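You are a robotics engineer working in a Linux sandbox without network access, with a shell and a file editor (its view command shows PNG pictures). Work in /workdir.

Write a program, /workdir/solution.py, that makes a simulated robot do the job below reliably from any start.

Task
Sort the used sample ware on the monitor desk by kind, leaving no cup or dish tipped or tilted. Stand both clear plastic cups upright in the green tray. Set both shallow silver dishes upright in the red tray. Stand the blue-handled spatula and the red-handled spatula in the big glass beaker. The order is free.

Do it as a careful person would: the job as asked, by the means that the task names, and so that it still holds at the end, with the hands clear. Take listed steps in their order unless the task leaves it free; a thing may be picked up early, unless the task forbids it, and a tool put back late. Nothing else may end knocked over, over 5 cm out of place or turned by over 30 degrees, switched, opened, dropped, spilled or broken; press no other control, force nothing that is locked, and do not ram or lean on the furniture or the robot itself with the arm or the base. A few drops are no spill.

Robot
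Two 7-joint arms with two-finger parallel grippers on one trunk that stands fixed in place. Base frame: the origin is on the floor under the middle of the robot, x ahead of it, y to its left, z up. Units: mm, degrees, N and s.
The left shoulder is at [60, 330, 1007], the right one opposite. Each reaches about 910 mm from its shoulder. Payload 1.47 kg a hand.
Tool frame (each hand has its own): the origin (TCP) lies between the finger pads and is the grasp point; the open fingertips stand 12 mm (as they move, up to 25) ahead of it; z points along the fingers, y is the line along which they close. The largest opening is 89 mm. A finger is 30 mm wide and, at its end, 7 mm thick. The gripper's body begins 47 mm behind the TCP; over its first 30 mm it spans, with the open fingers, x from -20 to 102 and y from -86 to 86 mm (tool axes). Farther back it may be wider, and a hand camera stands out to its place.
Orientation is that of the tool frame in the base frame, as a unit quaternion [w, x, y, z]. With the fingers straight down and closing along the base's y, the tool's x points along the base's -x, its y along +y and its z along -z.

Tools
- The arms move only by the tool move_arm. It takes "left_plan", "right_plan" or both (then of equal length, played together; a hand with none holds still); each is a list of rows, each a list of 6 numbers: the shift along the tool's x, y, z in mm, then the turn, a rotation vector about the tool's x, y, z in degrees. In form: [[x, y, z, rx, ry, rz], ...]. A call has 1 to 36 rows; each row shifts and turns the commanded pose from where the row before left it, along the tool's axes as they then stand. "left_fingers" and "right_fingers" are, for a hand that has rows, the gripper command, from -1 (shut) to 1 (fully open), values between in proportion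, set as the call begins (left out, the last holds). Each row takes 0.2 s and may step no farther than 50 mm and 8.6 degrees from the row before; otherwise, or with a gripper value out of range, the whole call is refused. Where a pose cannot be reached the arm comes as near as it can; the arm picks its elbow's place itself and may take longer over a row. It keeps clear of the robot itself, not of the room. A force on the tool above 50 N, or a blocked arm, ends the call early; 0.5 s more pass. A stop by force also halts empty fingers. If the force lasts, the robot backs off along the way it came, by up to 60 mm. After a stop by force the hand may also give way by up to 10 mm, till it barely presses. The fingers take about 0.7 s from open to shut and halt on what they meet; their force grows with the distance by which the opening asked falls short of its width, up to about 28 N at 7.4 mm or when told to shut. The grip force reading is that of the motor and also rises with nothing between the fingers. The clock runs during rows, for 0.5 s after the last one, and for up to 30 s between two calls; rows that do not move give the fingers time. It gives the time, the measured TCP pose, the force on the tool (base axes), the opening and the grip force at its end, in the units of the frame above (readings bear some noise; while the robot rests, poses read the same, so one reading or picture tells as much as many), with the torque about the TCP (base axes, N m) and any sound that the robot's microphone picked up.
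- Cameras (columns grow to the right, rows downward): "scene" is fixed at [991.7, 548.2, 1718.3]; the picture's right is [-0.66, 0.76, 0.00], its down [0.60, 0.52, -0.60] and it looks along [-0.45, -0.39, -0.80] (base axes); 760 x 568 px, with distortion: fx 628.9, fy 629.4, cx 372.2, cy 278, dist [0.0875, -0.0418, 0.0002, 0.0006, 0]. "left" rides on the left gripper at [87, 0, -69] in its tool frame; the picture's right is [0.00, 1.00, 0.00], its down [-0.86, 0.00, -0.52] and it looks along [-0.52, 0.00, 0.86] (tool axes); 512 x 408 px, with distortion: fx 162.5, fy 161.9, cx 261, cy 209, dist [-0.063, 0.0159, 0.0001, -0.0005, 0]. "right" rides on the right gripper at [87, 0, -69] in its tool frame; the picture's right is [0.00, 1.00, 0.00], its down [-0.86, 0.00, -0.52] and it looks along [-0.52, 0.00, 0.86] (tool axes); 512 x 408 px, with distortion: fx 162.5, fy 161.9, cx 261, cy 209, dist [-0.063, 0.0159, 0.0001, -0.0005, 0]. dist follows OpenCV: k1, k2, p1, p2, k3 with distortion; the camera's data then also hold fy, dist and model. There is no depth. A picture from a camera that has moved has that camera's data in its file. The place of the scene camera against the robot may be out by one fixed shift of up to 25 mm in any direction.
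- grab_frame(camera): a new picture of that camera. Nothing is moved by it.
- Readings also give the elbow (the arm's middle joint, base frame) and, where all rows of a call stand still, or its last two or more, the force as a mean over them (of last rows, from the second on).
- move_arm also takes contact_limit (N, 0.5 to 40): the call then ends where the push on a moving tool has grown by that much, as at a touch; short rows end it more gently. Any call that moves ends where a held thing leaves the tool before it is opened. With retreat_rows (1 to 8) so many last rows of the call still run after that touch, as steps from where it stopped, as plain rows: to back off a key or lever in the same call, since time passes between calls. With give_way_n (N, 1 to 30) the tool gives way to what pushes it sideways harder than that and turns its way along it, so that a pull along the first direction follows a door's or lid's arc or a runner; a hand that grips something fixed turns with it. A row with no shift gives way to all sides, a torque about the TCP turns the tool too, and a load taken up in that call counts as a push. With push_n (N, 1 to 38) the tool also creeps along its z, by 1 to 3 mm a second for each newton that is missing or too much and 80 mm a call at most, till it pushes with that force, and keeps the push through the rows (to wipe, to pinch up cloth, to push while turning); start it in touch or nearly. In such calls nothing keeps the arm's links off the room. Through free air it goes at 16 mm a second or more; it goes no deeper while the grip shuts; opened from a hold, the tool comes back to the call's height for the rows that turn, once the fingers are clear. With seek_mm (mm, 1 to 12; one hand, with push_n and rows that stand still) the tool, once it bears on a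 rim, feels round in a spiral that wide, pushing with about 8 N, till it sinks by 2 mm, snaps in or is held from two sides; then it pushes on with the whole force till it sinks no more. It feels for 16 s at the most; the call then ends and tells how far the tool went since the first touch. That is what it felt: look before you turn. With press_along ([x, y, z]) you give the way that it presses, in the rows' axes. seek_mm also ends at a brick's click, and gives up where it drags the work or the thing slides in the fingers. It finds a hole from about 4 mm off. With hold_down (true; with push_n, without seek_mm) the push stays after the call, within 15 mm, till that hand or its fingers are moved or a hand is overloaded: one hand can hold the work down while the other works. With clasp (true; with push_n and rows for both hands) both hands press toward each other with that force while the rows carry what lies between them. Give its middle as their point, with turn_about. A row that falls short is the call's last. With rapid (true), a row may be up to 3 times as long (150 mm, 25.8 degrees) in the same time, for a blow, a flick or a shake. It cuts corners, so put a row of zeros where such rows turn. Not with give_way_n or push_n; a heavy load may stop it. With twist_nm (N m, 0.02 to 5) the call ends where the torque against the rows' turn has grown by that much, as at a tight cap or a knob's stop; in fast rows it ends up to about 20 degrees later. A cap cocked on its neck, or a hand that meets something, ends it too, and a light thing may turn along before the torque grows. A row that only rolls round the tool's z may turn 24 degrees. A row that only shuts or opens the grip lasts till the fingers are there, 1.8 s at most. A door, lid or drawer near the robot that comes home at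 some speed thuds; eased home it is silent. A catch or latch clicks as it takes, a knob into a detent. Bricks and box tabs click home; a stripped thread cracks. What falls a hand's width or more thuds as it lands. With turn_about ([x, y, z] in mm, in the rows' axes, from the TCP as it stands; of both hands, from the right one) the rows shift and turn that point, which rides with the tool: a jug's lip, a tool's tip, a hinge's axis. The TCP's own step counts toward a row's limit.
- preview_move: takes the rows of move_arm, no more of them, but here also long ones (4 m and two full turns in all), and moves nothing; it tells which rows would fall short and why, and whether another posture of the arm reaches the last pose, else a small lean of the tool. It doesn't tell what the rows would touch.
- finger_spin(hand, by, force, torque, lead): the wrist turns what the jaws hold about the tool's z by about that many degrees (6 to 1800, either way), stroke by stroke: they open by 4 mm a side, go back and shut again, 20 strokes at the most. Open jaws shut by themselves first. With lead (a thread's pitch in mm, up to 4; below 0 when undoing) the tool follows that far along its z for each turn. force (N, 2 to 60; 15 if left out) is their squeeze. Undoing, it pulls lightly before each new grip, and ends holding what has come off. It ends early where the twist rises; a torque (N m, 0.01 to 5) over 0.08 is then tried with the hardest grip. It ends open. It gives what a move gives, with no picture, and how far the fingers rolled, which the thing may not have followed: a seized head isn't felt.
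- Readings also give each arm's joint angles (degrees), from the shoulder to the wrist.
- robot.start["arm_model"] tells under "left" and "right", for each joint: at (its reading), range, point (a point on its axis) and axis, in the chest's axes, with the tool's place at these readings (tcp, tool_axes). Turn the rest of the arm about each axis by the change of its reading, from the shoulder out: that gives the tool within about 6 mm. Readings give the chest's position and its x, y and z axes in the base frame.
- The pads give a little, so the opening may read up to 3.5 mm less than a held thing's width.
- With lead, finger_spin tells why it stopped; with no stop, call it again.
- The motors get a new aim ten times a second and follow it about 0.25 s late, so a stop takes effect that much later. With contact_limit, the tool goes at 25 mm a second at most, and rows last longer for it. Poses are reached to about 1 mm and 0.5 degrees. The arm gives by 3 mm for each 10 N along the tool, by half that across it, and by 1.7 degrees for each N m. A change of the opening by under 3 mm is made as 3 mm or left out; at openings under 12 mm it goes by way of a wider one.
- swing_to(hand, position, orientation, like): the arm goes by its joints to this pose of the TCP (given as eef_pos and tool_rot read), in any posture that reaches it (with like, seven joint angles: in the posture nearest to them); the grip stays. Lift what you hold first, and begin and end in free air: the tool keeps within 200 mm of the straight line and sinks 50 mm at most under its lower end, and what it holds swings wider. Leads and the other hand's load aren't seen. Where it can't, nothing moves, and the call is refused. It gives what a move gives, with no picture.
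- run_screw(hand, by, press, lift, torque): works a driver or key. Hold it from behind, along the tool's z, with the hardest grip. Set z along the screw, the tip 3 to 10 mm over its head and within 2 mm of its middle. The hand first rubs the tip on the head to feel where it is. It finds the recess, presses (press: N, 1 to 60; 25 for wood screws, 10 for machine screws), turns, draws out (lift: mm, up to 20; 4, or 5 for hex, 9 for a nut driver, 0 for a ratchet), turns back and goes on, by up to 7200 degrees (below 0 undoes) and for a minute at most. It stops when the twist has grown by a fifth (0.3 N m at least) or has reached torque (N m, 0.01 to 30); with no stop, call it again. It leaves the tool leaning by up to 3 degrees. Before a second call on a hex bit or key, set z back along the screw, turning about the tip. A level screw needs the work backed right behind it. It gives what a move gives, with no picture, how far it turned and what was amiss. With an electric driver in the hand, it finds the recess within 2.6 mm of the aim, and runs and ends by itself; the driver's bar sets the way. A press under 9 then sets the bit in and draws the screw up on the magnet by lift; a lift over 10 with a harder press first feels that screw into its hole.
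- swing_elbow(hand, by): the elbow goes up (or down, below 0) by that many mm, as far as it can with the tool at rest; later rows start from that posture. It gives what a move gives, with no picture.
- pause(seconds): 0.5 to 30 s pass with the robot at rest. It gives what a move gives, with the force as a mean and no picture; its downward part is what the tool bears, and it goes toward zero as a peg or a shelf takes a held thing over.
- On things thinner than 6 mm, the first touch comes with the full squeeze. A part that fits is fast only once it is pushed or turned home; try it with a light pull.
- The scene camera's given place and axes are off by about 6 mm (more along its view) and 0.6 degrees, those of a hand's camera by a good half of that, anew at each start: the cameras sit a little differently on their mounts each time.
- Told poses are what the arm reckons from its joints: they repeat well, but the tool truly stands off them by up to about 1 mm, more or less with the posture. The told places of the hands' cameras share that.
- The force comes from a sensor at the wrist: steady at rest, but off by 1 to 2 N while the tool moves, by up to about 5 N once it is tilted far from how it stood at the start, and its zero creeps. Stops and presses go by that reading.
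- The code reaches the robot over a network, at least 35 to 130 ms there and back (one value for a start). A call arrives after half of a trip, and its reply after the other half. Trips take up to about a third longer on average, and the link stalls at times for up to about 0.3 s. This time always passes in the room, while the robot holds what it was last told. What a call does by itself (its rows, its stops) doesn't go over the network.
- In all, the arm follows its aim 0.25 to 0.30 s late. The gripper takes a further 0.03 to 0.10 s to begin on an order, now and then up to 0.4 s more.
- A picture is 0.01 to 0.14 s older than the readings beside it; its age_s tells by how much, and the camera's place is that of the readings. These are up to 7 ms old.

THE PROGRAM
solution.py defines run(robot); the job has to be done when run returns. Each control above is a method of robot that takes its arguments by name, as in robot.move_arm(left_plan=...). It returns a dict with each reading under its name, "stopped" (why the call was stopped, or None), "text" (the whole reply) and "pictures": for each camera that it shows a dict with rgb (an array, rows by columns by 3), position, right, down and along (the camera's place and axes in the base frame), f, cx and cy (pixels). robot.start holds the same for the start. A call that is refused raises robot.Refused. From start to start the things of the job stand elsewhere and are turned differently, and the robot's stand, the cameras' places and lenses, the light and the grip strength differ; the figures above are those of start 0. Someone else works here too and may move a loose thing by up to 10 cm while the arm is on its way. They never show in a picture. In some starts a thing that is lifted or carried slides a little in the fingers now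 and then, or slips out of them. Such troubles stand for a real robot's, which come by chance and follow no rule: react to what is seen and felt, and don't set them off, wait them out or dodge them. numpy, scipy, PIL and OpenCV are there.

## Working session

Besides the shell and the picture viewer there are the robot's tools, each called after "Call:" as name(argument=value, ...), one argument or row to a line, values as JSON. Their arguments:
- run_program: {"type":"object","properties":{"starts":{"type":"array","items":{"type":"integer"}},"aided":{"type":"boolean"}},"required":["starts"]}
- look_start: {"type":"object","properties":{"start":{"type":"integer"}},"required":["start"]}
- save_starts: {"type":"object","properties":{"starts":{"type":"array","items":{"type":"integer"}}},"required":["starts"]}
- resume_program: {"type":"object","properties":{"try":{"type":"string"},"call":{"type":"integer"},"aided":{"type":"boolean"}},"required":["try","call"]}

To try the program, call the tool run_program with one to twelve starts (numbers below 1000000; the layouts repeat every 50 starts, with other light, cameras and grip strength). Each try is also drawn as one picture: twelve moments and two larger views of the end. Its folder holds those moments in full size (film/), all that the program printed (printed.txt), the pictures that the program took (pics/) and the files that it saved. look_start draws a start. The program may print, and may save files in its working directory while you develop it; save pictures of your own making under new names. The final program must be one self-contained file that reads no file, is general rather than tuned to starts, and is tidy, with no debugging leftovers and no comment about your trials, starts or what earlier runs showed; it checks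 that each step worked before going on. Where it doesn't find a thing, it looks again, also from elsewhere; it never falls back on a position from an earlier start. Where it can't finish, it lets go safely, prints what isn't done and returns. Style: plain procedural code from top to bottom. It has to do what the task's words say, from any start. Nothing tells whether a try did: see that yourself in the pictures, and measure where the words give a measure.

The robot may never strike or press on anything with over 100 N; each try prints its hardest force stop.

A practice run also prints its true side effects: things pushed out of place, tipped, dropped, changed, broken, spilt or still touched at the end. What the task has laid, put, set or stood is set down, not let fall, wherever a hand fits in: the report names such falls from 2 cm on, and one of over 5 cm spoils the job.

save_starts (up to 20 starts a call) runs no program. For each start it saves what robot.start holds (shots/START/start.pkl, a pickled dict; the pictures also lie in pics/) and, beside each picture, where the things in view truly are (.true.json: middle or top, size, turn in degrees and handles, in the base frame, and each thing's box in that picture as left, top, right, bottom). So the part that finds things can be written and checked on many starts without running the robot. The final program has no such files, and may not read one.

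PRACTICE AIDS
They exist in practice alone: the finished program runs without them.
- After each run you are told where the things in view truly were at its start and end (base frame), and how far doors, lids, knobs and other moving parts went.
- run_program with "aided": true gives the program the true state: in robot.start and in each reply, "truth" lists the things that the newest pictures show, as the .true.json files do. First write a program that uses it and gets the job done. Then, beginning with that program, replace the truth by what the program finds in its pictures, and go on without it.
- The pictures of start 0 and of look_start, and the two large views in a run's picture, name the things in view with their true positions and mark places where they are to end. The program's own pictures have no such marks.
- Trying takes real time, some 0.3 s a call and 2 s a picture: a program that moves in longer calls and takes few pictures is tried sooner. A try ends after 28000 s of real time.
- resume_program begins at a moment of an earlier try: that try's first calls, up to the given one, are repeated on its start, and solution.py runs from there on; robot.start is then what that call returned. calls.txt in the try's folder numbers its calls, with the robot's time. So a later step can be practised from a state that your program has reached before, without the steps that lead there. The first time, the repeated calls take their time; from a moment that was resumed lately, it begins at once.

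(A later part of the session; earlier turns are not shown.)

```bash
cd /workdir; cat dev/build.sh; wc dev/src/*; cat dev/src/p1_head.py
```

```text
#!/bin/bash
# build.sh truth|dev|final
cd /workdir/dev/src
PT=$(sed -n '/^def poses_from_truth/,$p' ../layouts.py)
case $1 in
 truth) (cat p1_head.py p3_plan.py truthlook.py p4_act.py; echo "$PT"; cat hooks.py) > /workdir/solution.py;;
 dev) (cat p1_head.py p2_vision.py p3_plan.py p4_act.py; echo "$PT"; cat hooks.py) > /workdir/solution.py;;
 final) cat p1_head.py p2_vision.py p3_plan.py p4_act.py > /workdir/solution.py;;
esac
python -m py_compile /workdir/solution.py && wc -l /workdir/solution.py; rm -rf /workdir/__pycache__
   68   336  4435 dev/src/hooks.py
  229  1514 10122 dev/src/p1_head.py
  398  2768 21178 dev/src/p2_vision.py
  289  2069 15387 dev/src/p3_plan.py
  226  1145  9607 dev/src/p4_act.py
   21   110  1259 dev/src/truthlook.py
 1231  7942 61988 total
"""Sort the sample ware: cups into the green tray, dishes into the red tray, spatulas into the beaker.

Things are found by matching their outlines and colours to the hand cameras' pictures. Every grasp,
carry and set-down is chosen against a model of the desk, and looked at again before and after.
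Units are mm and degrees. A pose is a 4 x 4 matrix; most functions take whole arrays of them.
"""
from types import SimpleNamespace

import cv2
import numpy as np
from numpy.linalg import inv, norm
from scipy.spatial.distance import cdist
from scipy.spatial.transform import Rotation

X, Y, Z = np.eye(3)
DOWN = np.diag([1.0, -1.0, -1.0, 1.0])
SIDE = {"left": 1, "right": -1}
DESK = 785.0
DESK_EDGE = 441.0

# Round things are stacks of cones along their z axis: (from z, to z, radius there, radius there).
CONES = {
    "short cup": [(0, 72, 19.2, 24)],
    "tall cup": [(0, 85, 16, 20)],
    "dish": [(0, 15, 39, 44)],
    "beaker": [(0, 92, 31.5, 36)],
    "spatula": [(0, 28, 6.5, 6.5), (28, 85, 1.6, 1.6), (85, 150, 6.6, 6.6)],
}
# How much each cone's edges count in a picture: near and far half of its top, of its foot, its flanks.
EDGES = {
    "short cup": [(0.5, 1, 0.8, 0, 1)],
    "tall cup": [(0.5, 1, 0.8, 0, 1)],
    "dish": [(1, 1, 0, 0.7, 0)],
    "beaker": [(0.5, 1, 0.8, 0, 1)],
    "spatula": [(0, 0, 0, 0, 0.4), (0, 0, 0, 0, 0.5), (0.4, 0.4, 0.4, 0.4, 1)],
}
TRAY_HALF = np.array([98.5, 68.5])
TRAY_HEIGHT = 22.0
FLOOR = {"tray": 3.0, "beaker": 6.0}

# Name, kind, colour and where it belongs.
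THINGS = [
    ("green tray", "tray", "green", None),
    ("red tray", "tray", "red", None),
    ("beaker", "beaker", None, None),
    ("tall cup", "tall cup", None, "green tray"),
    ("short cup", "short cup", None, "green tray"),
    ("first dish", "dish", None, "red tray"),
    ("second dish", "dish", None, "red tray"),
    ("red spatula", "spatula", "red", "beaker"),
    ("blue spatula", "spatula", "blue", "beaker"),
]

# Finger gaps: to come in with, to ask for, the least and most that mean "held", and to let go with.
GAPS = {
    "short cup": (78, 40, 41, 52, 68),
    "tall cup": (70, 32, 33, 44, 60),
    "dish": (22, 0, 1.8, 11, 15),
    "spatula": (36, 0, 8, 19, 30),
}

# Boxes round the furniture (low corner, high corner), before the room's shift against the robot.
FURNITURE = [
    [[820, -15, 885], [1100, 785, 1400]],      # monitor
    [[835, -400, 700], [1100, 800, 825]],      # its foot and the cables
    [[555, -1000, 700], [1100, -482, 920]],    # base of the melt flow tester
    [[660, -1000, 700], [1100, -580, 1500]],   # its tower
    [[145, -270, 0], [258, 175, 1030]],        # top of the chair's back
    [[145, -290, 0], [310, 195, 900]],         # its lower part
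    [[150, 590, 0], [345, 1100, 1055]],        # second chair
]

# The chair's back stands close to the shoulders. Its rim is a tube through these points, and an upper
# arm is a chain of spheres (toward the other arm, toward the elbow). Their radii add up to RIM_DISTANCE.
CHAIR_RIM = [(241, -251, 940), (214, -231, 998), (181, -159, 1010), (163, -60, 1010),
             (166, 41, 1010), (187, 116, 998), (212, 140, 940)]
UPPER_ARM = np.array([(0, 0), (45, 0), (88, 0), (86, 55), (82, 110), (40, 110), (0, 110), (0, 180), (0, 250)])
RIM_DISTANCE = 74.0
# The first joint is kept turned inward this far, which keeps the shoulder's housing off the chair.
LEAST_INWARD = 22.0

# Edges of the furniture by which that shift is found: desk, monitor foot, screen and tester.
LANDMARKS = [
    [(441, -500, 785), (441, 50, 785)], [(441, 50, 785), (441, 600, 785)],
    [(849, 290, 792), (849, 480, 792)], [(852, 270, 790), (920, 270, 790)], [(852, 500, 790), (920, 500, 790)],
    [(600, -491, 797), (780, -491, 797)],
]

# Lead of a colour over the other two at which a pixel begins to count, and counts fully.
COLOURS = {"red": (0.10, 0.25), "green": (0.04, 0.10), "blue": (0.08, 0.20)}
BODY_ROW = 318

# Scores: below GONE a thing is not there, above SEEN it is, above SURE no better place is sought.
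# FAINT will do after a second survey. One view alone has to score MOVED to show a thing at a new place.
GONE, FAINT, SEEN, SURE = 0.2, 0.27, 0.36, 0.5
MOVED = {"tray": 0.42, "spatula": 0.42, "beaker": 0.38, "dish": 0.45, "tall cup": 0.5, "short cup": 0.5}
WORK_AREA = np.array([[435, -560, 0], [850, 740, 0]])

# Where the left hand looks from (x, y, z, heading, tilt), mirrored for the right; then where it looks again.
VIEWPOINTS = [
    [(470, 440, 1020, 0, 25), (600, 330, 1000, 80, 0), (560, 170, 1000, -70, 10), (480, 40, 1020, -20, 25)],
    [(520, 480, 1000, 30, 10), (600, 300, 990, -20, 10), (500, 200, 990, 20, 0), (600, 20, 1000, -50, 10)],
]

# Grasps across a lying thing: turn from its axis, slant, cost. Turned by 180, the camera sees its lower end.
LYING_GRASPS = [(180, 30, 0), (180, 45, 0.3), (180, 15, 0.6), (180, 0, 1.5), (180, -20, 2),
                (0, -20, 12), (0, 0, 12.5), (0, 20, 13)]

HOVER = 110.0
CARRY_HEIGHTS = (38.0, 65.0, 120.0, 170.0)
# Sideways bows of a route: how far, and how late along it.
BOWS = [(0, 1)] + [(side * far, late) for side in (1, -1) for far, late in ((60, 1), (130, 1), (90, 0.6), (90, 2.5))]
OVER_BEAKER = 115.0
SPATULA_LEANS = (5.0, 12.0, 19.0)
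MOST_TRIES = 8


# ---------------------------------------------------------------- poses and the arms' joints

def shift(offset):
    """Poses that move by the given offsets."""
    offset = np.asarray(offset, float)
    pose = np.tile(np.eye(4), offset.shape[:-1] + (1, 1))
    pose[..., :3, 3] = offset
    return pose


def turn(axis, degrees):
    """Poses that turn about an axis through the origin."""
    vector = np.asarray(degrees, float)[..., None] * axis
    pose = shift(np.zeros_like(vector))
    matrix = Rotation.from_rotvec(vector.reshape(-1, 3), degrees=True).as_matrix()
    pose[..., :3, :3] = matrix.reshape(vector.shape + (3,))
    return pose


def along(axis, distances):
    """Poses that move along an axis."""
    return shift(np.asarray(distances, float)[..., None] * axis)


def carried(pose, points):
    """Where the poses put the points."""
    return points @ np.swapaxes(pose[..., :3, :3], -1, -2) + pose[..., None, :3, 3]


def lean_of(pose):
    """Angle between a pose's z axis and the vertical."""
    return np.degrees(np.arccos(np.clip(pose[..., 2, 2], -1, 1)))


def grid(xs, ys, zs):
    """All points with these coordinates."""
    return np.stack(np.meshgrid(xs, ys, zs, indexing="ij"), -1).reshape(-1, 3).astype(float)


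def line_points(ends):
    """Points and directions along straight lines, given by their two ends."""
    ends = np.array(ends, float)
    share = (np.arange(8)[:, None] + 0.5) / 8
    points = ends[:, :1] + share * (ends[:, 1:] - ends[:, :1])
    return points.reshape(-1, 3), np.repeat(ends[:, 1] - ends[:, 0], 8, 0)


def best_apart(points, merit, spacing, count):
    """Indices of the few points of highest positive merit that keep a spacing from each other."""
    chosen = []
    while len(chosen) < count and merit.max() > 0:
        chosen.append(merit.argmax())
        merit = np.where(norm(points - points[chosen[-1]], axis=1) < spacing, 0, merit)
    return chosen


def facing_down(position, heading, tilt):
    """Tool pose with the fingers down; camera and tilt point toward the heading."""
    return shift(position) @ turn(Z, heading) @ turn(Y, -tilt) @ DOWN


def read_arm(start, hand):
    """The arm's joint axes and tool in the base frame, at the joint angles `at`."""
    model = {key: np.array(value, float) for key, value in start["arm_model"][hand].items()}
    chest = np.array(start["chest position"], float)
    tool = shift(chest + model["tcp"])
    tool[:3, :3] = model["tool_axes"].T
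    return SimpleNamespace(side=SIDE[hand], at=model["at"], limits=model["range"].T, tool=tool,
                           points=chest + model["point"],
                           axes=model["axis"] / norm(model["axis"], axis=1, keepdims=True))


def forward(arm, joints):
    """Tool poses for rows of joint angles, with a point on and the direction of each joint's axis."""
    chain = shift(np.zeros((len(joints), 3)))
    points, axes = [], []
    for point, axis, angle in zip(arm.points, arm.axes, (joints - arm.at).T):
        points.append(chain[:, :3, :3] @ point + chain[:, :3, 3])
        axes.append(chain[:, :3, :3] @ axis)
        chain = chain @ (shift(point) @ turn(axis, angle) @ shift(-point))
    return chain @ arm.tool, np.stack(points, 1), np.stack(axes, 1)


def solve(arm, tools, joints, rounds, elbow_pull=0.0):
    """Joint angles for the tool poses by least motion from `joints`, and the miss that is left."""
    for _ in range(rounds):
        now, points, axes = forward(arm, joints)
        miss = np.c_[(tools - now)[:, :3, 3] / 300,
                     np.cross(now[:, :3, :3], tools[:, :3, :3], axis=1).sum(2) / 2]
        effect = np.concatenate([np.cross(axes, now[:, None, :3, 3] - points) / 300, axes], 2)
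        inward = np.maximum(joints[:, 2:3], LEAST_INWARD - joints[:, :1])
        pull = elbow_pull * np.radians(inward) * (np.arange(7) == 0)
        wanted = miss[..., None] - effect.transpose(0, 2, 1) @ pull[..., None]
        weights = np.linalg.solve(effect.transpose(0, 2, 1) @ effect + 1e-3 * np.eye(6), wanted)
        step = pull + (effect @ weights)[..., 0]
        step /= np.maximum(1, np.abs(step).max(1, keepdims=True) / 0.4)
        joints = np.clip(joints + np.degrees(step), *arm.limits)
    return joints, norm((tools - now)[:, :3] * [300, 300, 300, 1], axis=(1, 2))


def posture(arm, tools):
    """Elbow-up joint angles for the tool poses."""
    reach = tools[:, :3, 3] - arm.points[0]
    bearing = np.degrees(np.arctan2(reach[:, 1], reach[:, 0]))
    heading = np.degrees(np.arctan2(tools[:, 1, 0], tools[:, 0, 0]))
    joints = np.tile([0.0, 0, 0, 100, 0, 80, 0], (len(tools), 1))
    joints[:, 0] = np.maximum(-arm.side * bearing, LEAST_INWARD)
    joints[:, 2] = -arm.side * bearing - joints[:, 0]
    joints[:, 6] = arm.side * ((heading - bearing + 180) % 360 - 180)
    return solve(arm, tools, solve(arm, tools, joints, 16, 0.6)[0], 4)[0]
```

```bash
cd /workdir; cat dev/src/p2_vision.py
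```

```text
# ---------------------------------------------------------------- matching models to pictures

def pixels(view, points):
    """Picture columns and rows of points, and the points in the camera's frame."""
    seen = (points - view.camera[:3, 3]).astype(np.float32) @ view.camera[:3, :3].astype(np.float32)
    depth = np.maximum(seen[..., 2], 1)
    x, y = seen[..., 0] / depth, seen[..., 1] / depth
    square = np.minimum(x * x + y * y, 9)
    bend = 1 + square * (view.k1 + square * view.k2)
    return x * bend * view.fx + view.cx, y * bend * view.fy + view.cy, seen


def edge_field(rgb):
    """Edges as doubled directions, scaled so that faint ones count nearly as much as strong ones."""
    grey = np.log(cv2.GaussianBlur(rgb @ np.float32([0.3, 0.5, 0.2]), (0, 0), 0.8) + 25)
    tint = np.log(cv2.GaussianBlur(rgb, (0, 0), 1.2) + 25)
    field, energy = 0, 0
    for layer in (grey, 0.6 * (tint[..., 0] - tint[..., 1]), 0.4 * (tint[..., 2] - tint[..., 1])):
        slope = cv2.Scharr(layer, cv2.CV_32F, 1, 0) + 1j * cv2.Scharr(layer, cv2.CV_32F, 0, 1)
        field, energy = field + slope * slope, energy + np.abs(slope) ** 2
    grain = np.median(energy[grey > np.percentile(grey, 65)])
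    field = field / (0.5 * energy + cv2.GaussianBlur(energy, (0, 0), 2.0) + 5 * grain + 1e-3)
    return np.dstack([field.real, field.imag]).astype(np.float32)


def colour_maps(rgb):
    """How surely each pixel is red, green or blue. The gripper's grey body gives the white point."""
    white = np.median(rgb[355:400, 200:320], axis=(0, 1)) + 5
    balanced = cv2.GaussianBlur(rgb, (0, 0), 0.8) * (white.mean() / white)
    maps = {}
    for i, (name, (low, high)) in enumerate(COLOURS.items()):
        lead = (balanced[..., i] - np.delete(balanced, i, 2).max(2)) / (balanced.max(2) + 25)
        maps[name] = np.clip((lead - low) / (high - low), 0, 1).astype(np.float32)
    return maps


def blot_out(view, points):
    """Mark the part of the picture that these points span as hidden."""
    columns, rows, _ = pixels(view, points)
    hull = cv2.convexHull(np.c_[columns, rows].clip(-2000, 2000).round().astype(np.int32))
    cv2.fillConvexPoly(view.open, hull, 0)
    cv2.polylines(view.open, [hull], True, 0, 5)


def take_view(cell, hand):
    """A picture from the hand's camera, prepared for matching."""
    picture = cell.robot.grab_frame(camera=hand)["pictures"][hand]
    rgb = picture["rgb"].astype(np.float32)
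    told = shift(picture["position"])
    told[:3, :3] = np.transpose([picture["right"], picture["down"], picture["along"]])
    view = SimpleNamespace(hand=hand, told=told, camera=told @ cell.mounts[hand], colours=colour_maps(rgb),
                           fx=float(picture["f"]), fy=float(picture["fy"]), cx=float(picture["cx"]),
                           cy=float(picture["cy"]), k1=float(picture["dist"][0]), k2=float(picture["dist"][1]))
    view.open = 1 - cv2.erode(np.float32(rgb.min(2) > 243), np.ones((7, 7)))
    view.open[:2] = view.open[BODY_ROW:] = view.open[:, :2] = view.open[:, -2:] = 0
    spheres = hand_spheres(cell.reading[hand + "_finger_gap"])
    for x, y, z, radius in spheres[spheres[:, 3] < 10]:
        corners = [x, y, z] + radius * grid([-1, 1], [-1, 1], [-1, 1])
        blot_out(view, carried(tool_pose(cell, hand), np.r_[corners, corners + [0, np.sign(y) * 4, -14]]))
    fine = edge_field(rgb)
    view.edges = {"fine": fine, "coarse": 1.6 * cv2.GaussianBlur(fine, (0, 0), 1.8)}
    return view


def outline(kind, eyes):
    """Points, directions and weights of the edges that a thing shows to eyes given in its frame."""
    if kind == "room":
        return *line_points(LANDMARKS), np.ones((len(eyes), 8 * len(LANDMARKS)))
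    if kind == "tray":
        corners = np.array([[1, 1], [1, -1], [-1, -1], [-1, 1], [1, 1]]) * TRAY_HALF
        points, directions = line_points([[(*a, z), (*b, z)] for z in (TRAY_HEIGHT, 1)
                                          for a, b in zip(corners, corners[1:])])
        outward = np.cross(Z, directions)
        facing = eyes @ outward.T > (points * outward).sum(1)
        return points, directions, np.where(points[:, 2] > 1, np.where(facing, 0.3, 1), facing)
    parts = []
    bearing = np.arctan2(eyes[:, 1:2], eyes[:, :1])
    for (z0, z1, r0, r1), (top_near, top_far, foot_near, foot_far, flank) in zip(CONES[kind], EDGES[kind]):
        slope = (r1 - r0) / (z1 - z0)
        front = np.arccos(np.clip((r0 + slope * (eyes[:, 2:] - z0)) / norm(eyes[:, :2] + 1e-6, axis=1)[:, None], -1, 1))
        ring = np.linspace(-np.pi, np.pi, 2 * int(3 + r1 / 3), endpoint=False)
        for z, radius, near, far in ((z1, r1, top_near, top_far), (z0, r0, foot_near, foot_far)):
            if near + far > 0:
                x, y = np.cos(bearing + ring), np.sin(bearing + ring)
                parts.append((radius * x, radius * y, z, -y, x, 0, np.where(np.abs(ring) < front, near, far)))
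        if flank > 0:
            share = np.tile(np.arange(0.5, 7) / 7, 2)
            angle = bearing + front * np.repeat([1, -1], 7)
            x, y, radius = np.cos(angle), np.sin(angle), r0 + share * (r1 - r0)
            parts.append((radius * x, radius * y, z0 + share * (z1 - z0), slope * x, slope * y, 1,
                          flank * np.sin(front)))
    if kind == "spatula":
        across, x, y = np.linspace(-5, 5, 5), -np.sin(bearing), np.cos(bearing)
        parts += [(across * x, across * y, z, x, y, 0, 0.6) for z in CONES[kind][0][:2]]
    table = np.concatenate([np.stack(np.broadcast_arrays(*part), -1) for part in parts], 1)
    return table[..., :3], table[..., 3:6], table[..., 6]


def paint_points(kind):
    """Points that bear a thing's colour, and points just beside it that do not."""
    if kind == "tray":
        rim = line_points([[(-90, y, 20), (90, y, 20)] for y in (-62, 62)]
                          + [[(x, -60, 20), (x, 60, 20)] for x in (-92, 92)])[0]
        return rim, rim * [1.4, 1.6, 0]
    handle = grid([0], [0], np.linspace(90, 145, 6))
    return handle, np.r_[handle[1::2] + 17 * Y, handle[1::2] - 17 * Y, [[0, 0, 72], [0, 0, 165]]]


def lookup(image, columns, rows):
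    """Values of an image between its pixels; zero outside it."""
    return cv2.remap(image, columns, rows, cv2.INTER_LINEAR)


def evidence(view, thing, poses, level):
    """For each pose: how well the visible part of the thing fits the picture, and its share."""
    eyes = ((view.camera[:3, 3] - poses[:, None, :3, 3]) @ poses[:, :3, :3])[:, 0]
    points, directions, weights = outline(thing.kind, eyes)
    columns, rows, seen = pixels(view, carried(poses, points))
    along_edge = directions @ (np.swapaxes(poses[:, :3, :3], 1, 2) @ view.camera[:3, :3])
    slant = along_edge[..., :2] * seen[..., 2:] - seen[..., :2] * along_edge[..., 2:]
    x, y, field = slant[..., 0], slant[..., 1], lookup(view.edges[level], columns, rows)
    agreement = (field[..., 0] * (y * y - x * x) - field[..., 1] * 2 * x * y) / (x * x + y * y + 1e-6)
    visible = weights * lookup(view.open, columns, rows)
    fit = (agreement * visible).sum(1) / (visible.sum(1) + 1e-6)
    share = visible.sum(1) / weights.sum(1)
    if thing.colour:
        means = []
        unhidden = view.open * (1 - view.colours["red" if thing.colour == "blue" else "blue"])
        for points, mask in zip(paint_points(thing.kind), (unhidden, view.open)):
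            columns, rows, _ = pixels(view, carried(poses, points))
            visible = lookup(mask, columns, rows)
            painted = lookup(view.colours[thing.colour], columns, rows) * visible
            means.append(painted.sum(1) / (visible.sum(1) + 0.5))
            share = np.minimum(share, 1.5 * visible.mean(1))
        fit = 0.7 * fit + 0.7 * (means[0] - means[1]) - 0.27
    return fit, share


def middle(thing, poses):
    """Where the middle of the thing, or of a spatula's handle, lies in these poses."""
    height = np.mean(CONES[thing.kind][-1][:2]) if thing.kind in CONES else 0
    return poses[..., :3, 3] + poses[..., :3, 2] * height


def score(views, thing, poses, level="fine"):
    """How well each pose fits the views together. Near views count most; unseen poses score nothing."""
    total, weight = np.zeros(len(poses)), np.full(len(poses), 0.12)
    centres = middle(thing, poses)
    for view in views:
        seen = (centres - view.camera[:3, 3]) @ view.camera[:3, :3]
        reach = norm(seen, axis=1)
        within = np.flatnonzero((reach < 650) & (seen[:, 2] > 0.25 * reach) | (thing.kind == "room"))
        for first in range(0, len(within), 4000):
            some = within[first:first + 4000]
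            fit, share = evidence(view, thing, poses[some], level)
            trust = share ** 2 * (1 if thing.kind == "room" else np.minimum(1, (330 / reach[some]) ** 2))
            total[some] += trust * fit
            weight[some] += trust
    return total / weight


def polish(rate, pose, pivot, freedoms, sizes, reluctance=0.0):
    """Climb to the best-rated pose near this one, by shifts (X, Y, Z) and turns about the pivot frame."""
    steps = np.stack(np.meshgrid(*[[0, -1, 1]] * len(freedoms)), -1).reshape(-1, len(freedoms))
    best = np.zeros(len(freedoms))
    for size in sizes:
        for _ in range(3):
            amounts = best + size * steps
            change = amounts @ freedoms
            poses = pivot @ shift(change[:, :3]) @ turn(change[:, 3:], 1.0) @ inv(pivot) @ pose
            ratings = rate(poses)
            choice = np.argmax(ratings - reluctance * norm(amounts, axis=1))
            best = amounts[choice]
            if choice == 0:
                break
    return poses[choice], ratings[choice]


def refit(views, thing, pose, sizes=(2, 1, 0.4), level="fine"):
    """Polish the pose of a thing that rests on the desk, in a tray or in the beaker."""
    freedoms = np.eye(6)[[0, 1, 5] if thing.kind == "tray" or lean_of(pose) > 5 else [0, 1]]
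    return polish(lambda poses: score(views, thing, poses, level), pose, shift(middle(thing, pose)),
                  freedoms * [1, 1, 1, 1, 1, 0.7], sizes, 0.002)


def home_in(views, thing, pose, level):
    """Refit from a rough pose, down to the given level of detail."""
    pose, rating = refit(views, thing, pose, (3, 1.5), "coarse")
    return refit(views, thing, pose) if level == "fine" else (pose, rating)


def settle(views, thing):
    """The thing's pose with height and tilt set free, if that fits clearly better: it may lie on something."""
    pose, pivot = thing.pose, thing.pose @ along(Z, np.mean(CONES[thing.kind][-1][:2]))
    for level, sizes in (("coarse", (6, 3)), ("fine", (2, 1, 0.5))):
        pose, rating = polish(lambda poses: score(views, thing, poses, level), pose, pivot,
                              np.eye(6)[:5], sizes, 0.002)
    lowest = carried(pose, skin_points(thing.kind))[:, 2].min()
    clearly_better = rating > max(SEEN, score(views, thing, thing.pose[None])[0] + 0.12)
    return pose if clearly_better and DESK - 5 < lowest < DESK + 25 else thing.pose


def over_tray(tray, points, margin=0.0):
    """Which points lie over the tray, or within a margin round it."""
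    return (np.abs(carried(inv(tray.pose), points)[:, :2]) < TRAY_HALF + margin).all(1)


def stances(thing):
    """The ways in which a thing may rest over the origin. A cup whose stance is known keeps it."""
    if thing.kind == "tray":
        return [turn(Z, np.arange(0, 180, 10))]
    if thing.kind == "spatula":
        return [turn(Z, np.arange(0, 360, 10)) @ along(Z, 6) @ turn(Y, 90) @ along(Z, -117)]
    _, height, r0, r1 = CONES[thing.kind][0]
    tipped = along(Z, (r0 + r1) / 2) @ turn(Y, 90 - np.degrees((r1 - r0) / height)) @ along(Z, -height / 2)
    ways = [np.eye(4)[None]] + [turn(Z, np.arange(0, 360, 10)) @ tipped] * ("cup" in thing.kind)
    return ways if thing.pose is None else [ways[-1 if lean_of(thing.pose) > 60 else 0]]


def candidates(cell, views, thing, low, high):
    """Arrays of poses in which the thing might be, within a rectangle of the desk."""
    nearest = min(view.camera[2, 3] for view in views) - DESK
    step = np.clip(nearest / 45, 3.5, 6) * (2 if thing.kind == "tray" else 1)
    spots = grid(np.arange(low[0], high[0], step), np.arange(low[1], high[1], step), [DESK])
    spots = spots[off_furniture(cell, spots) > 0]
    for other in cell.things:
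        if thing.kind == "tray" or other is thing or other.pose is None:
            continue
        if other.kind == "tray" and other.colour == thing.colour:
            spots = spots[~over_tray(other, spots, 12)]
        elif other.kind == "tray":
            spots[over_tray(other, spots), 2] += FLOOR["tray"]
        elif not thing.colour and not other.colour:
            spots = spots[norm((spots - middle(other, other.pose))[:, :2], axis=1) > 15 + CONES[other.kind][0][2]]
    if thing.colour:
        probes = 6 * Z + grid([-1, 0, 1], [-1, 0, 1], [0]) * (55 if thing.kind == "tray" else 2)
        spots = spots[sum(lookup(view.colours[thing.colour], *pixels(view, spots[:, None] + probes)[:2]).mean(1)
                          for view in views) > 0.2]
    if thing.kind == "spatula" and thing.home.pose is not None:
        feet = grid(np.arange(-31, 30, 8), np.arange(-24, 25, 8), [7])
        feet = feet[norm(feet, axis=1) < 34]
        hinges = np.cross(Z, 26 * X - feet)
        spans = norm(hinges, axis=1)
        on_rim = shift(feet) @ turn(hinges, np.degrees(np.arctan2(spans, 85)) / spans)
        yield (thing.home.pose @ turn(Z, np.arange(0, 360, 6))[:, None] @ on_rim).reshape(-1, 4, 4)
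    for stance in stances(thing):
        yield (shift(spots)[:, None] @ stance).reshape(-1, 4, 4)


def search(cell, views, thing, low, high, level="fine"):
    """The best pose of the thing within a rectangle of the desk, and its score."""
    found = [(None, 0.0)]
    for poses in candidates(cell, views, thing, low, high):
        if len(poses) == 0 or found[0][1] > SURE:
            continue
        ratings = score(views, thing, poses, "coarse")
        places = np.c_[middle(thing, poses), 25 * poses[:, :3, 2]]
        found += [home_in(views, thing, poses[i], level)
                  for i in best_apart(places, ratings - 0.5 * ratings.max(), 15, 5)]
        found.sort(key=lambda match: -match[1])
    return found[0]


def calibrate(cell, views):
    """Correct each camera's place on its hand, and the things' poses, till the views agree."""
    known = [thing for thing in cell.things if thing.pose is not None]
    for level, size in (("coarse", 2), ("coarse", 1), ("fine", 1), ("fine", 0.5), ("fine", 0.5)):
        for hand in SIDE:
            own = [view for view in views if view.hand == hand]

            def rate(mounts):
                return sum((score([view], thing, view.camera @ inv(view.told @ mounts) @ thing.pose, level)
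                            for view in own for thing in known), np.zeros(len(mounts)))

            cell.mounts[hand] = polish(rate, cell.mounts[hand], np.eye(4), np.eye(6)[:3], (size, size / 2))[0]
            for view in own:
                view.camera = view.told @ cell.mounts[hand]
        for thing in known:
            thing.pose = refit(views, thing, thing.pose, (size, size / 2), level)[0]


def find_room(cell, views):
    """Find how the desk and its furniture are shifted against the robot."""
    room = SimpleNamespace(kind="room", colour=None)
    poses = shift(grid(np.arange(-120, 121, 4), np.arange(-200, 201, 4), [0]))
    cell.room = poses[score(views, room, poses, "coarse").argmax(), :3, 3]


def tell_cups_apart(cell, views, level):
    """Exchange the two cups if they fit each other's places better than their own."""
    cups = [thing for thing in cell.things if "cup" in thing.kind]
    kept, exchanged = ([(None, 0.0) if place.pose is None else home_in(views, cup, place.pose, level)
                        for cup, place in zip(cups, places)] for places in (cups, cups[::-1]))
    if exchanged[0][1] + exchanged[1][1] > kept[0][1] + kept[1][1] + 0.05:
        for cup, (pose, _) in zip(cups, exchanged):
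            cup.pose = pose


def find_things(cell, views, level, least):
    """Confirm each thing where it was last seen, or else search the whole desk for it."""
    for thing in cell.things:
        if thing.pose is not None:
            pose, rating = refit(views, thing, thing.pose)
            if rating < SURE:
                centre = middle(thing, pose)
                pose, rating = max((pose, rating), search(cell, views, thing, centre - 40, centre + 40),
                                   key=lambda match: match[1])
            thing.pose = pose if rating > (least if thing.in_doubt else FAINT) else None
    for thing in cell.things:
        if thing.pose is None:
            pose, rating = search(cell, views, thing, cell.room + WORK_AREA[0], cell.room + WORK_AREA[1], level)
            thing.pose = pose if rating > least else None
    tell_cups_apart(cell, views, level)
    for thing in cell.things:
        if thing.pose is not None and thing.home is not None and level == "fine":
            thing.pose = settle(views, thing)
        thing.views, thing.in_doubt = views, level == "coarse"


def track(cell, view, thing):
    """Update a thing from a new view: refine its pose, follow it if it was moved, or doubt it."""
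    centre = middle(thing, thing.pose)
    distance = norm(centre - view.camera[:3, 3])
    if distance > 380 or evidence(view, thing, thing.pose[None], "fine")[1] < 0.5:
        return
    pose, rating = refit([view], thing, thing.pose)
    if rating < SURE or thing.in_doubt:
        reach = 125 if rating < 0.3 or thing.kind == "tray" else 35
        moved, better = search(cell, [view], thing, centre - reach, centre + reach)
        if better > MOVED[thing.kind] and (thing.in_doubt or better > rating + 0.12):
            pose, rating = moved, better
    thing.in_doubt = rating < (SEEN if thing.in_doubt else GONE)
    if rating > SEEN:
        gain = rating - score([view], thing, thing.pose[None])[0]
        if not thing.views or apart(pose, thing.pose) > 4 + distance / 45 and gain > 0.15:
            thing.pose, thing.views = pose, []
        thing.views = thing.views[-9:] + [view]
        thing.pose = refit(thing.views, thing, thing.pose)[0]


def track_held(view, thing, tool):
    """Note where the held thing has clearly slid between the fingers, and hide it from the view."""
    thing.pose, pads = tool @ inv(thing.grasp), tool @ along(Z, 17)
    if thing.kind == "spatula":
        slides, turns = grid(np.arange(-6, 7, 2), np.arange(-3, 4), [-3, 0, 3]), np.arange(-40, 41, 2)
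        poses = pads @ shift(slides) @ turn(Y, turns[:, None]) @ inv(pads) @ thing.pose
        ratings = np.array([score([view], thing, some) for some in poses]) - 0.008 * norm(slides[:, ::2], axis=1)
        pose = pads @ turn(Y, turns[ratings.max(1).argmax()]) @ inv(pads) @ thing.pose
        slid = ratings.max() > max(0.45, ratings[np.abs(turns) <= 4].max() + 0.06)
    else:
        freedoms = np.eye(6)[[0, 2, 4, 3] if thing.kind == "dish" else [0, 2, 4]]
        pose, rating = polish(lambda poses: score([view], thing, poses), thing.pose, pads, freedoms, (4, 2, 1), 0.012)
        slid = rating > max(SURE, score([view], thing, thing.pose[None])[0] + 0.2) and apart(pose, thing.pose) > 7
    if slid:
        thing.pose, thing.grasp = pose, inv(pose) @ tool
    blot_out(view, carried(thing.pose, skin_points(thing.kind)))


def look(cell, hand, held=None):
    """Take a picture and bring all that it shows up to date."""
    view = take_view(cell, hand)
    if held is not None:
        track_held(view, held, tool_pose(cell, hand))
    for thing in cell.things:
        if thing is not held and thing.pose is not None:
            track(cell, view, thing)


def close_ups(cell, hand):
    """Postures from which the hand's camera looks down into the trays and the beaker on its side."""
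    arm, postures = cell.arms[hand], []
    for thing in cell.things:
        if thing.home is None and thing.pose is not None and arm.side * thing.pose[1, 3] > 0:
            tools = facing_down(thing.pose[:3, 3] + 200 * Z, np.arange(-90, 91, 30), 0) @ along(X, -80)
            joints, cost = follow(cell, hand, posture(arm, tools), tools[:, None], 89, None)
            postures += [joints[cost.argmin()]] * bool(cost.min() < 2)
    return postures


def survey(cell):
    """Look over the whole desk with both hands, and again from elsewhere if a thing is missing."""
    views = []
    for viewpoints, least in zip(VIEWPOINTS, (SEEN, FAINT)):
        for hand, arm in cell.arms.items():
            tools = [facing_down([x, arm.side * y, z], arm.side * heading, tilt)
                     for x, y, z, heading, tilt in viewpoints]
            for joints in close_ups(cell, hand) + list(posture(arm, np.array(tools))):
                bring(cell, hand, joints)
                views.append(take_view(cell, hand))
        if all(thing.pose is None for thing in cell.things):
            find_room(cell, views)
            find_things(cell, views, "coarse", least)
            calibrate(cell, views)
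        find_things(cell, views, "fine", least)
        if all(thing.pose is not None for thing in cell.things):
            return
```

```bash
cd /workdir; cat dev/src/p3_plan.py
```

```text
# ---------------------------------------------------------------- room for the hand and what it holds

def fingertip(gap):
    """How far the fingertips stand ahead of the TCP."""
    return 25 - 13 * ((gap - 15) / 74) ** 2


def hand_spheres(gap):
    """The hand as spheres (x, y, z, radius) in the tool frame."""
    half, tip = gap / 2, fingertip(gap)
    side = [(x, half + radius, tip - back, radius)
            for back, radius in ((3.5, 3.5), (14, 5.5), (27, 7), (42, 8))
            for x in (radius - 15, 0, 15 - radius)]
    side += [(0, half + 16, tip - 62, 17), (0, 46 + half / 2, -70, 19), (0, 26, -74, 29), (0, 16, -112, 41)]
    middle = [(0, 0, -160, 52), (0, 0, -220, 56), (0, 0, -275, 56), (-36, 0, -100, 25), (85, 0, -85, 27), (55, 0, -108, 25)]
    return np.array(side + [(x, -y, z, radius) for x, y, z, radius in side] + middle)


def skin_points(kind):
    """Points on the surface of a round thing."""
    rings = []
    for z0, z1, r0, r1 in CONES[kind]:
        angles = np.linspace(0, 2 * np.pi, 3 + int(r1 / 3), endpoint=False)
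        for share in np.linspace(0, 1, 2 + int((z1 - z0) / 25)):
            radius = r0 + share * (r1 - r0)
            rings += [(radius * np.cos(a), radius * np.sin(a), z0 + share * (z1 - z0)) for a in angles]
    return np.array(rings)


def beyond(*excess):
    """Distance from a solid, given how far a point lies outside it along each of its directions."""
    return np.sqrt(sum(np.maximum(e, 0) ** 2 for e in excess)) + np.minimum(np.maximum.reduce(excess), 0)


def distance_to(thing, points):
    """Distance of points from a thing. A tray counts as its walls, the rest as solids."""
    x, y, z = (inv(thing.pose)[:3, :3] @ (points.reshape(-1, 3) - thing.pose[:3, 3]).T).astype(np.float32)
    if thing.kind == "tray":
        wall = np.abs(np.maximum(np.abs(x) - TRAY_HALF[0], np.abs(y) - TRAY_HALF[1])) - 1.5
        return beyond(wall, z - TRAY_HEIGHT).reshape(points.shape[:-1])
    distances = []
    for z0, z1, r0, r1 in CONES[thing.kind]:
        wall = np.sqrt(x * x + y * y) - r0 - (r1 - r0) * np.clip((z - z0) / (z1 - z0), 0, 1)
        distances.append(beyond(wall - 1, np.maximum(z0 - z, z - z1)))
    return np.minimum.reduce(distances).reshape(points.shape[:-1])


def off_furniture(cell, points):
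    """Distance of points from the furniture."""
    room = np.moveaxis(points - cell.room, -1, 0).astype(np.float32)
    return np.minimum.reduce([beyond(*[np.maximum(a - p, p - b) for p, a, b in zip(room, low, high)])
                              for low, high in FURNITURE])


def free_space(cell, points, *ignored):
    """Distance of points from the furniture and from all things but the ignored ones."""
    distances = [distance_to(thing, points) for thing in cell.things
                 if thing.pose is not None and not any(thing is other for other in ignored)]
    return np.minimum.reduce(distances + [off_furniture(cell, points)])


def clearance(cell, hand, joints, gap, ignored):
    """Least free space round the arm and its hand."""
    tools, points, axes = forward(cell.arms[hand], joints)
    spheres = hand_spheres(gap)
    forearm = points[:, 4:5] + axes[:, 4:5] * SIDE[hand] * np.array([[0], [70], [140], [210], [280]])
    wrist = points[:, 5:6] + axes[:, 5:6] * np.array([[-65], [65]])
    centres = np.concatenate([carried(tools, spheres[:, :3]), forearm, wrist, points[:, 3:4]], 1)
    radii = np.r_[spheres[:, 3], np.full(8, 62)]
    over_desk = (centres[..., 2] - radii - DESK)[:, radii > 10].min(1)
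    upper_arm = points[:, 1:2] - SIDE[hand] * UPPER_ARM @ axes[:, 1:3] - cell.room
    rim = line_points(list(zip(CHAIR_RIM, CHAIR_RIM[1:])))[0]
    off_chair = cdist(upper_arm.reshape(-1, 3), rim).reshape(len(joints), -1).min(1) - RIM_DISTANCE
    return np.minimum.reduce([(free_space(cell, centres, ignored) - radii).min(1), over_desk, 2 * off_chair])


def penalty(margin, scale):
    """A cost that grows as a margin shrinks and is infinite where none is left."""
    return np.where(margin > 0, np.exp(-np.abs(margin) / scale), np.inf)


def follow(cell, hand, joints, paths, gap, ignored):
    """Joint angles at the end of each path of tool poses, and its cost."""
    arm = cell.arms[hand]
    costs = []
    for tools in np.swapaxes(paths, 0, 1):
        joints, miss = solve(arm, tools, joints, 4)
        play = np.minimum(joints - arm.limits[0], arm.limits[1] - joints).min(1)
        play = np.minimum.reduce([play, joints[:, 3] - 30, 150 - joints[:, 5], np.abs(joints[:, 5]) + 8])
        cost = np.where(miss < 2, 4 * penalty(play - 6, 12), np.inf)
        costs.append(cost + 8 * penalty(clearance(cell, hand, joints, gap, ignored) - 0.5, 10))
    return joints, np.max(costs, 0) + np.mean(costs, 0)


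def load_cost(cell, thing, paths, ignored=None):
    """Cost of each path of a held thing's poses, by how near it comes to other things."""
    costs = 4 * penalty(free_space(cell, carried(paths, skin_points(thing.kind)), thing, ignored).min(2), 10)
    return costs.max(1) + costs.mean(1)


# ---------------------------------------------------------------- choosing grasps, places and routes

def grasps(thing):
    """Manners of holding the thing: a cost, and an array of tool poses in the thing's frame."""
    spins = turn(Z, np.arange(0, 360, 15))
    _, height, _, radius = CONES[thing.kind][-1]
    if thing.kind == "dish":
        pinch = shift([0, 40, 6.5]) @ turn(X, -20) @ DOWN @ along(Z, -24.5)
        return [(0, spins @ pinch), (0.3, spins @ pinch @ turn(Z, 180))]
    if lean_of(thing.pose) < 60:
        return [(tilt / 50, spins @ facing_down([0, 0, height - 12], 0, tilt)) for tilt in (10, 25, 40)]
    axis, foot = thing.pose[:3, 2], thing.pose[:3, 3]
    heading = np.degrees(np.arctan2(axis[1], axis[0]))
    manners = []
    for about, slant, cost in LYING_GRASPS:
        tips = foot + axis * (height - 28)
        tips[2] = max(tips[2] - 0.92 * radius, DESK) + 2 + 15 * np.sin(np.radians(abs(slant)))
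        tool = facing_down(tips, heading + about, slant) @ along(Z, -fingertip(GAPS[thing.kind][2]))
        manners.append((cost, (inv(thing.pose) @ tool)[None]))
    return manners


def fellows(cell, thing):
    """The other things in sight that belong in the same tray or beaker."""
    return [other for other in cell.things if other.home is thing.home and other is not thing and other.pose is not None]


def home_spots(cell, thing):
    """Spots in the thing's tray or beaker that leave room for its fellow."""
    home = thing.home
    if home.kind == "beaker":
        return carried(home.pose, FLOOR["beaker"] * Z[None])
    radius = CONES[thing.kind][-1][3] + 1
    local = grid(np.arange(-70, 71), np.arange(-40, 41), [FLOOR["tray"]])
    spots = carried(home.pose, local)
    margin = free_space(cell, spots + 14 * Z, thing) - radius
    if not any(map(is_home, fellows(cell, thing))):
        margin = np.minimum(margin, 2 * (norm(local[:, :2], axis=1) - radius))
    return spots[best_apart(spots, margin - max(1.0, 0.4 * margin.max()), 25, 6)]


def into_beaker(cell, thing, poses):
    """The poses of a spatula, each shifted to where it goes in farthest from the glass and its fellow."""
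    _, height, foot_radius, top_radius = CONES["beaker"][0]
    poses = shift(grid(np.arange(-24, 25, 4), np.arange(-24, 25, 4), [0]))[:, None] @ poses
    spine = carried(poses, grid([0], [0], [0, 14, 28, 50, 70, 88, 105, 125, 145]))
    girth = np.array([7, 6.5, 6.5, 2, 2, 6.5, 6.5, 6.5, 6.5])
    x, y, z = np.moveaxis(spine - thing.home.pose[:3, 3], -1, 0)
    glass = beyond(foot_radius + (top_radius - foot_radius) * z / height - 1 - np.hypot(x, y), z - height)
    margin = (glass - girth).min(2)
    inside = margin > 2
    for fellow in filter(is_home, fellows(cell, thing)):
        way_in = spine[inside] + grid([0], [0], np.arange(0, OVER_BEAKER, 10))[:, None, None]
        margin[inside] = np.minimum(margin[inside], (distance_to(fellow, way_in) - girth).min((0, 2)))
    return poses[margin.argmax(0), np.arange(poses.shape[1])], margin.max(0)


def desk_spots(cell, thing):
    """Free spots on the desk that both arms reach."""
    spots = grid(cell.room[0] + DESK_EDGE + np.arange(80, 250, 10), np.arange(-150, 151, 10), [DESK])
    margin = np.minimum(free_space(cell, spots + 10 * Z, thing), 110) - 55
    return spots[best_apart(spots, margin - 0.15 * np.abs(spots[:, 1] - 50 * np.sign(thing.home.pose[1, 3])), 50, 6)]


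def attitude(start, lean, spin, share=1.0):
    """The start pose moved to the origin, then brought to a lean and spun about the vertical, or part of the way."""
    hinge = np.cross(Z, start[:3, 2]) + 1e-6 * X
    righted = turn(hinge / norm(hinge), share * (lean - lean_of(start)))
    return turn(Z, share * spin) @ righted @ shift(-start[:3, 3]) @ start


def set_downs(cell, hand, joints, thing, grasp, to_home):
    """The few cheapest ways to set the held thing down, at home or on a free spot of the desk."""
    arm = cell.arms[hand]
    spots = home_spots(cell, thing) if to_home else desk_spots(cell, thing)
    if len(spots) == 0:
        return []
    leans = [0] if thing.kind != "spatula" else SPATULA_LEANS if to_home else [90]
    rank, lean, spin = grid(range(len(spots)), leans, np.arange(-270, 271, 15)).T
    spots = spots[rank.astype(int)]
    placed = shift(spots) @ attitude(forward(arm, joints[None])[0][0] @ inv(grasp), lean, spin)
    cost, entry, entered = 0.15 * rank + np.abs(spin) / 120, CARRY_HEIGHTS[0], None
    if thing.kind == "spatula" and to_home:
        placed, margin = into_beaker(cell, thing, placed)
        cost, entry, entered = cost + 16 * penalty(margin + 3, 6), OVER_BEAKER, thing.home
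    elif thing.kind == "spatula":
        placed = along(Z, 6) @ placed @ along(Z, -75)
        cost += 3 * (1 + placed[:, 0, 2])      # a blade that points away from the robot is easy to take

    tools, rise = placed @ grasp, along(Z, np.linspace(0, entry, 6))
    down = posture(arm, tools)
    cost += load_cost(cell, thing, rise @ placed[:, None], entered)
    cost += follow(cell, hand, down, rise @ tools[:, None], GAPS[thing.kind][3], thing)[1]
    cost += follow(cell, hand, down, withdrawal(tools), GAPS[thing.kind][4], thing)[1]
    wrist_turn = down[:, 6] - joints[6] + joints[0] - down[:, 0]
    cost += np.where(np.abs(wrist_turn - arm.side * spin) < 150, 0, np.inf)
    cost += sum(12 * np.exp(-norm(placed[:, :3, 3] - snag, axis=1) / 12) for snag in thing.snags)
    for fellow in fellows(cell, thing) if to_home else []:
        away = norm(spots - fellow.pose[:3, 3], axis=1)
        cost += (away.max() - away) / 50
    return [SimpleNamespace(cost=cost[i], spot=spots[i], lean=lean[i], spin=spin[i], pose=placed[i],
                            joints=down[i], entry=entry)
            for i in np.argsort(cost)[:6] if np.isfinite(cost[i])]


def routes_to(start, end):
    """Paths of a thing's poses from a start to over a set-down, with each one's height and bow."""
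    height, bow, late = np.array([(height, *bow) for height in CARRY_HEIGHTS for bow in BOWS]).T[..., None]
    share = np.linspace(0, 1, 15)
    line = (end.pose - start)[:3, 3] * [1, 1, 0]
    across = np.cross(Z, line) / (norm(line) + 30)
    feet = start[:3, 3] + share[:, None] * line + (bow * np.sin(np.pi * share ** late))[..., None] * across
    gone, to_go = (np.clip(part * norm(line) - 70, 0, None) for part in (share, 1 - share))
    feet[..., 2] = np.maximum(DESK + height, np.maximum(start[2, 3] - gone, DESK + end.entry - to_go))
    return shift(feet) @ attitude(start, end.lean, end.spin, share), height[:, 0], bow[:, 0]


def plan_carry(cell, hand, joints, thing, grasp, to_home):
    """Cheapest set-down for the held thing, with the route of tool poses that leads over it."""
    ends = set_downs(cell, hand, joints, thing, grasp, to_home)
    if not ends:
        return None
    start = forward(cell.arms[hand], joints[None])[0][0] @ inv(grasp)
    routes, height, bow = map(np.concatenate, zip(*[routes_to(start, end) for end in ends]))
    ends = [end for end in ends for _ in range(len(routes) // len(ends))]
    paths = np.concatenate([routes, [[end.pose] for end in ends]], 1) @ grasp
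    lifted = solve(cell.arms[hand], paths[:, 0], np.tile(joints, (len(paths), 1)), 4)[0]
    arrived, cost = follow(cell, hand, lifted, paths, GAPS[thing.kind][3], thing)
    cost += load_cost(cell, thing, routes) + [end.cost for end in ends]

    elbow_drift = np.abs(arrived[:, 2] - [end.joints[2] for end in ends])
    off_desk = np.clip(cell.room[0] + DESK_EDGE + 60 - routes[..., 0, 3], 0, None).mean(1)
    below = middle(thing, routes) * [1, 1, 0] + (DESK + 8) * Z
    over_things = (free_space(cell, below, thing) < 45).mean(1) * norm(below[:, -1] - below[:, 0], axis=1)
    cost += np.clip(elbow_drift - 30, 0, None) / 8 + off_desk / 5 + over_things / 80 + np.abs(bow) / 200
    cost += (height - CARRY_HEIGHTS[0]) / (5 if "cup" in thing.kind else 20)
    way = cost.argmin()
    if not np.isfinite(cost[way]):
        return None
    return SimpleNamespace(cost=cost[way], route=paths[way, :-1], end=ends[way].pose, spot=ends[way].spot)


def withdrawal(tools):
    """Paths that back away along the fingers."""
    return tools[:, None] @ along(Z, [0, -15, -35, -70, -HOVER])


def plan_pick(cell, thing, to_home):
    """Cheapest hand and grasp from which the thing can also be carried on."""
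    plans = []
    for hand, arm in cell.arms.items():
        for awkwardness, manner in grasps(thing):
            tools = thing.pose @ manner
            joints = posture(arm, tools)
            hover, cost = follow(cell, hand, joints, withdrawal(tools), GAPS[thing.kind][0], thing)
            cost += np.abs(joints[:, 6]) / 120 + awkwardness + thing.tries * cell.random.random(len(cost))
            for i in np.argsort(cost)[:2]:
                carry = np.isfinite(cost[i]) and plan_carry(cell, hand, joints[i], thing, manner[i], to_home)
                if carry:
                    plans.append(SimpleNamespace(cost=cost[i] + carry.cost, thing=thing, hand=hand,
                                                 grasp=manner[i], hover=hover[i], to_home=to_home))
    return min(plans, key=lambda plan: plan.cost, default=None)


def next_plan(cell):
    """The first easy transfer that is left to do, or else the least hard. Spatulas rather go last."""
    plans = []
    for thing in cell.things:
        if thing.home is None or thing.pose is None or thing.home.pose is None:
            continue
        if thing.tries < MOST_TRIES and not is_home(thing):
            plan = plan_pick(cell, thing, True) or plan_pick(cell, thing, False)
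            if plan is not None:
                plans.append((plan.cost + 15 * (not plan.to_home) + 10 * (thing.kind == "spatula"), plan))
                if plan.to_home and plan.cost < 10:
                    break
    return min(plans, key=lambda entry: entry[0], default=(0, None))[1]


def is_home(thing):
    """Whether the thing, as last seen, stands where and as it should."""
    if thing.pose is None or thing.home.pose is None:
        return False
    if thing.kind == "spatula":
        return distance_to(thing.home, carried(thing.pose, 55 * Z[None]))[0] < 3 and lean_of(thing.pose) < 50
    inside = over_tray(thing.home, thing.pose[None, :3, 3], -CONES[thing.kind][0][2])[0]
    return inside and thing.pose[2, 3] < DESK + FLOOR["tray"] + 7 and lean_of(thing.pose) < 7
```

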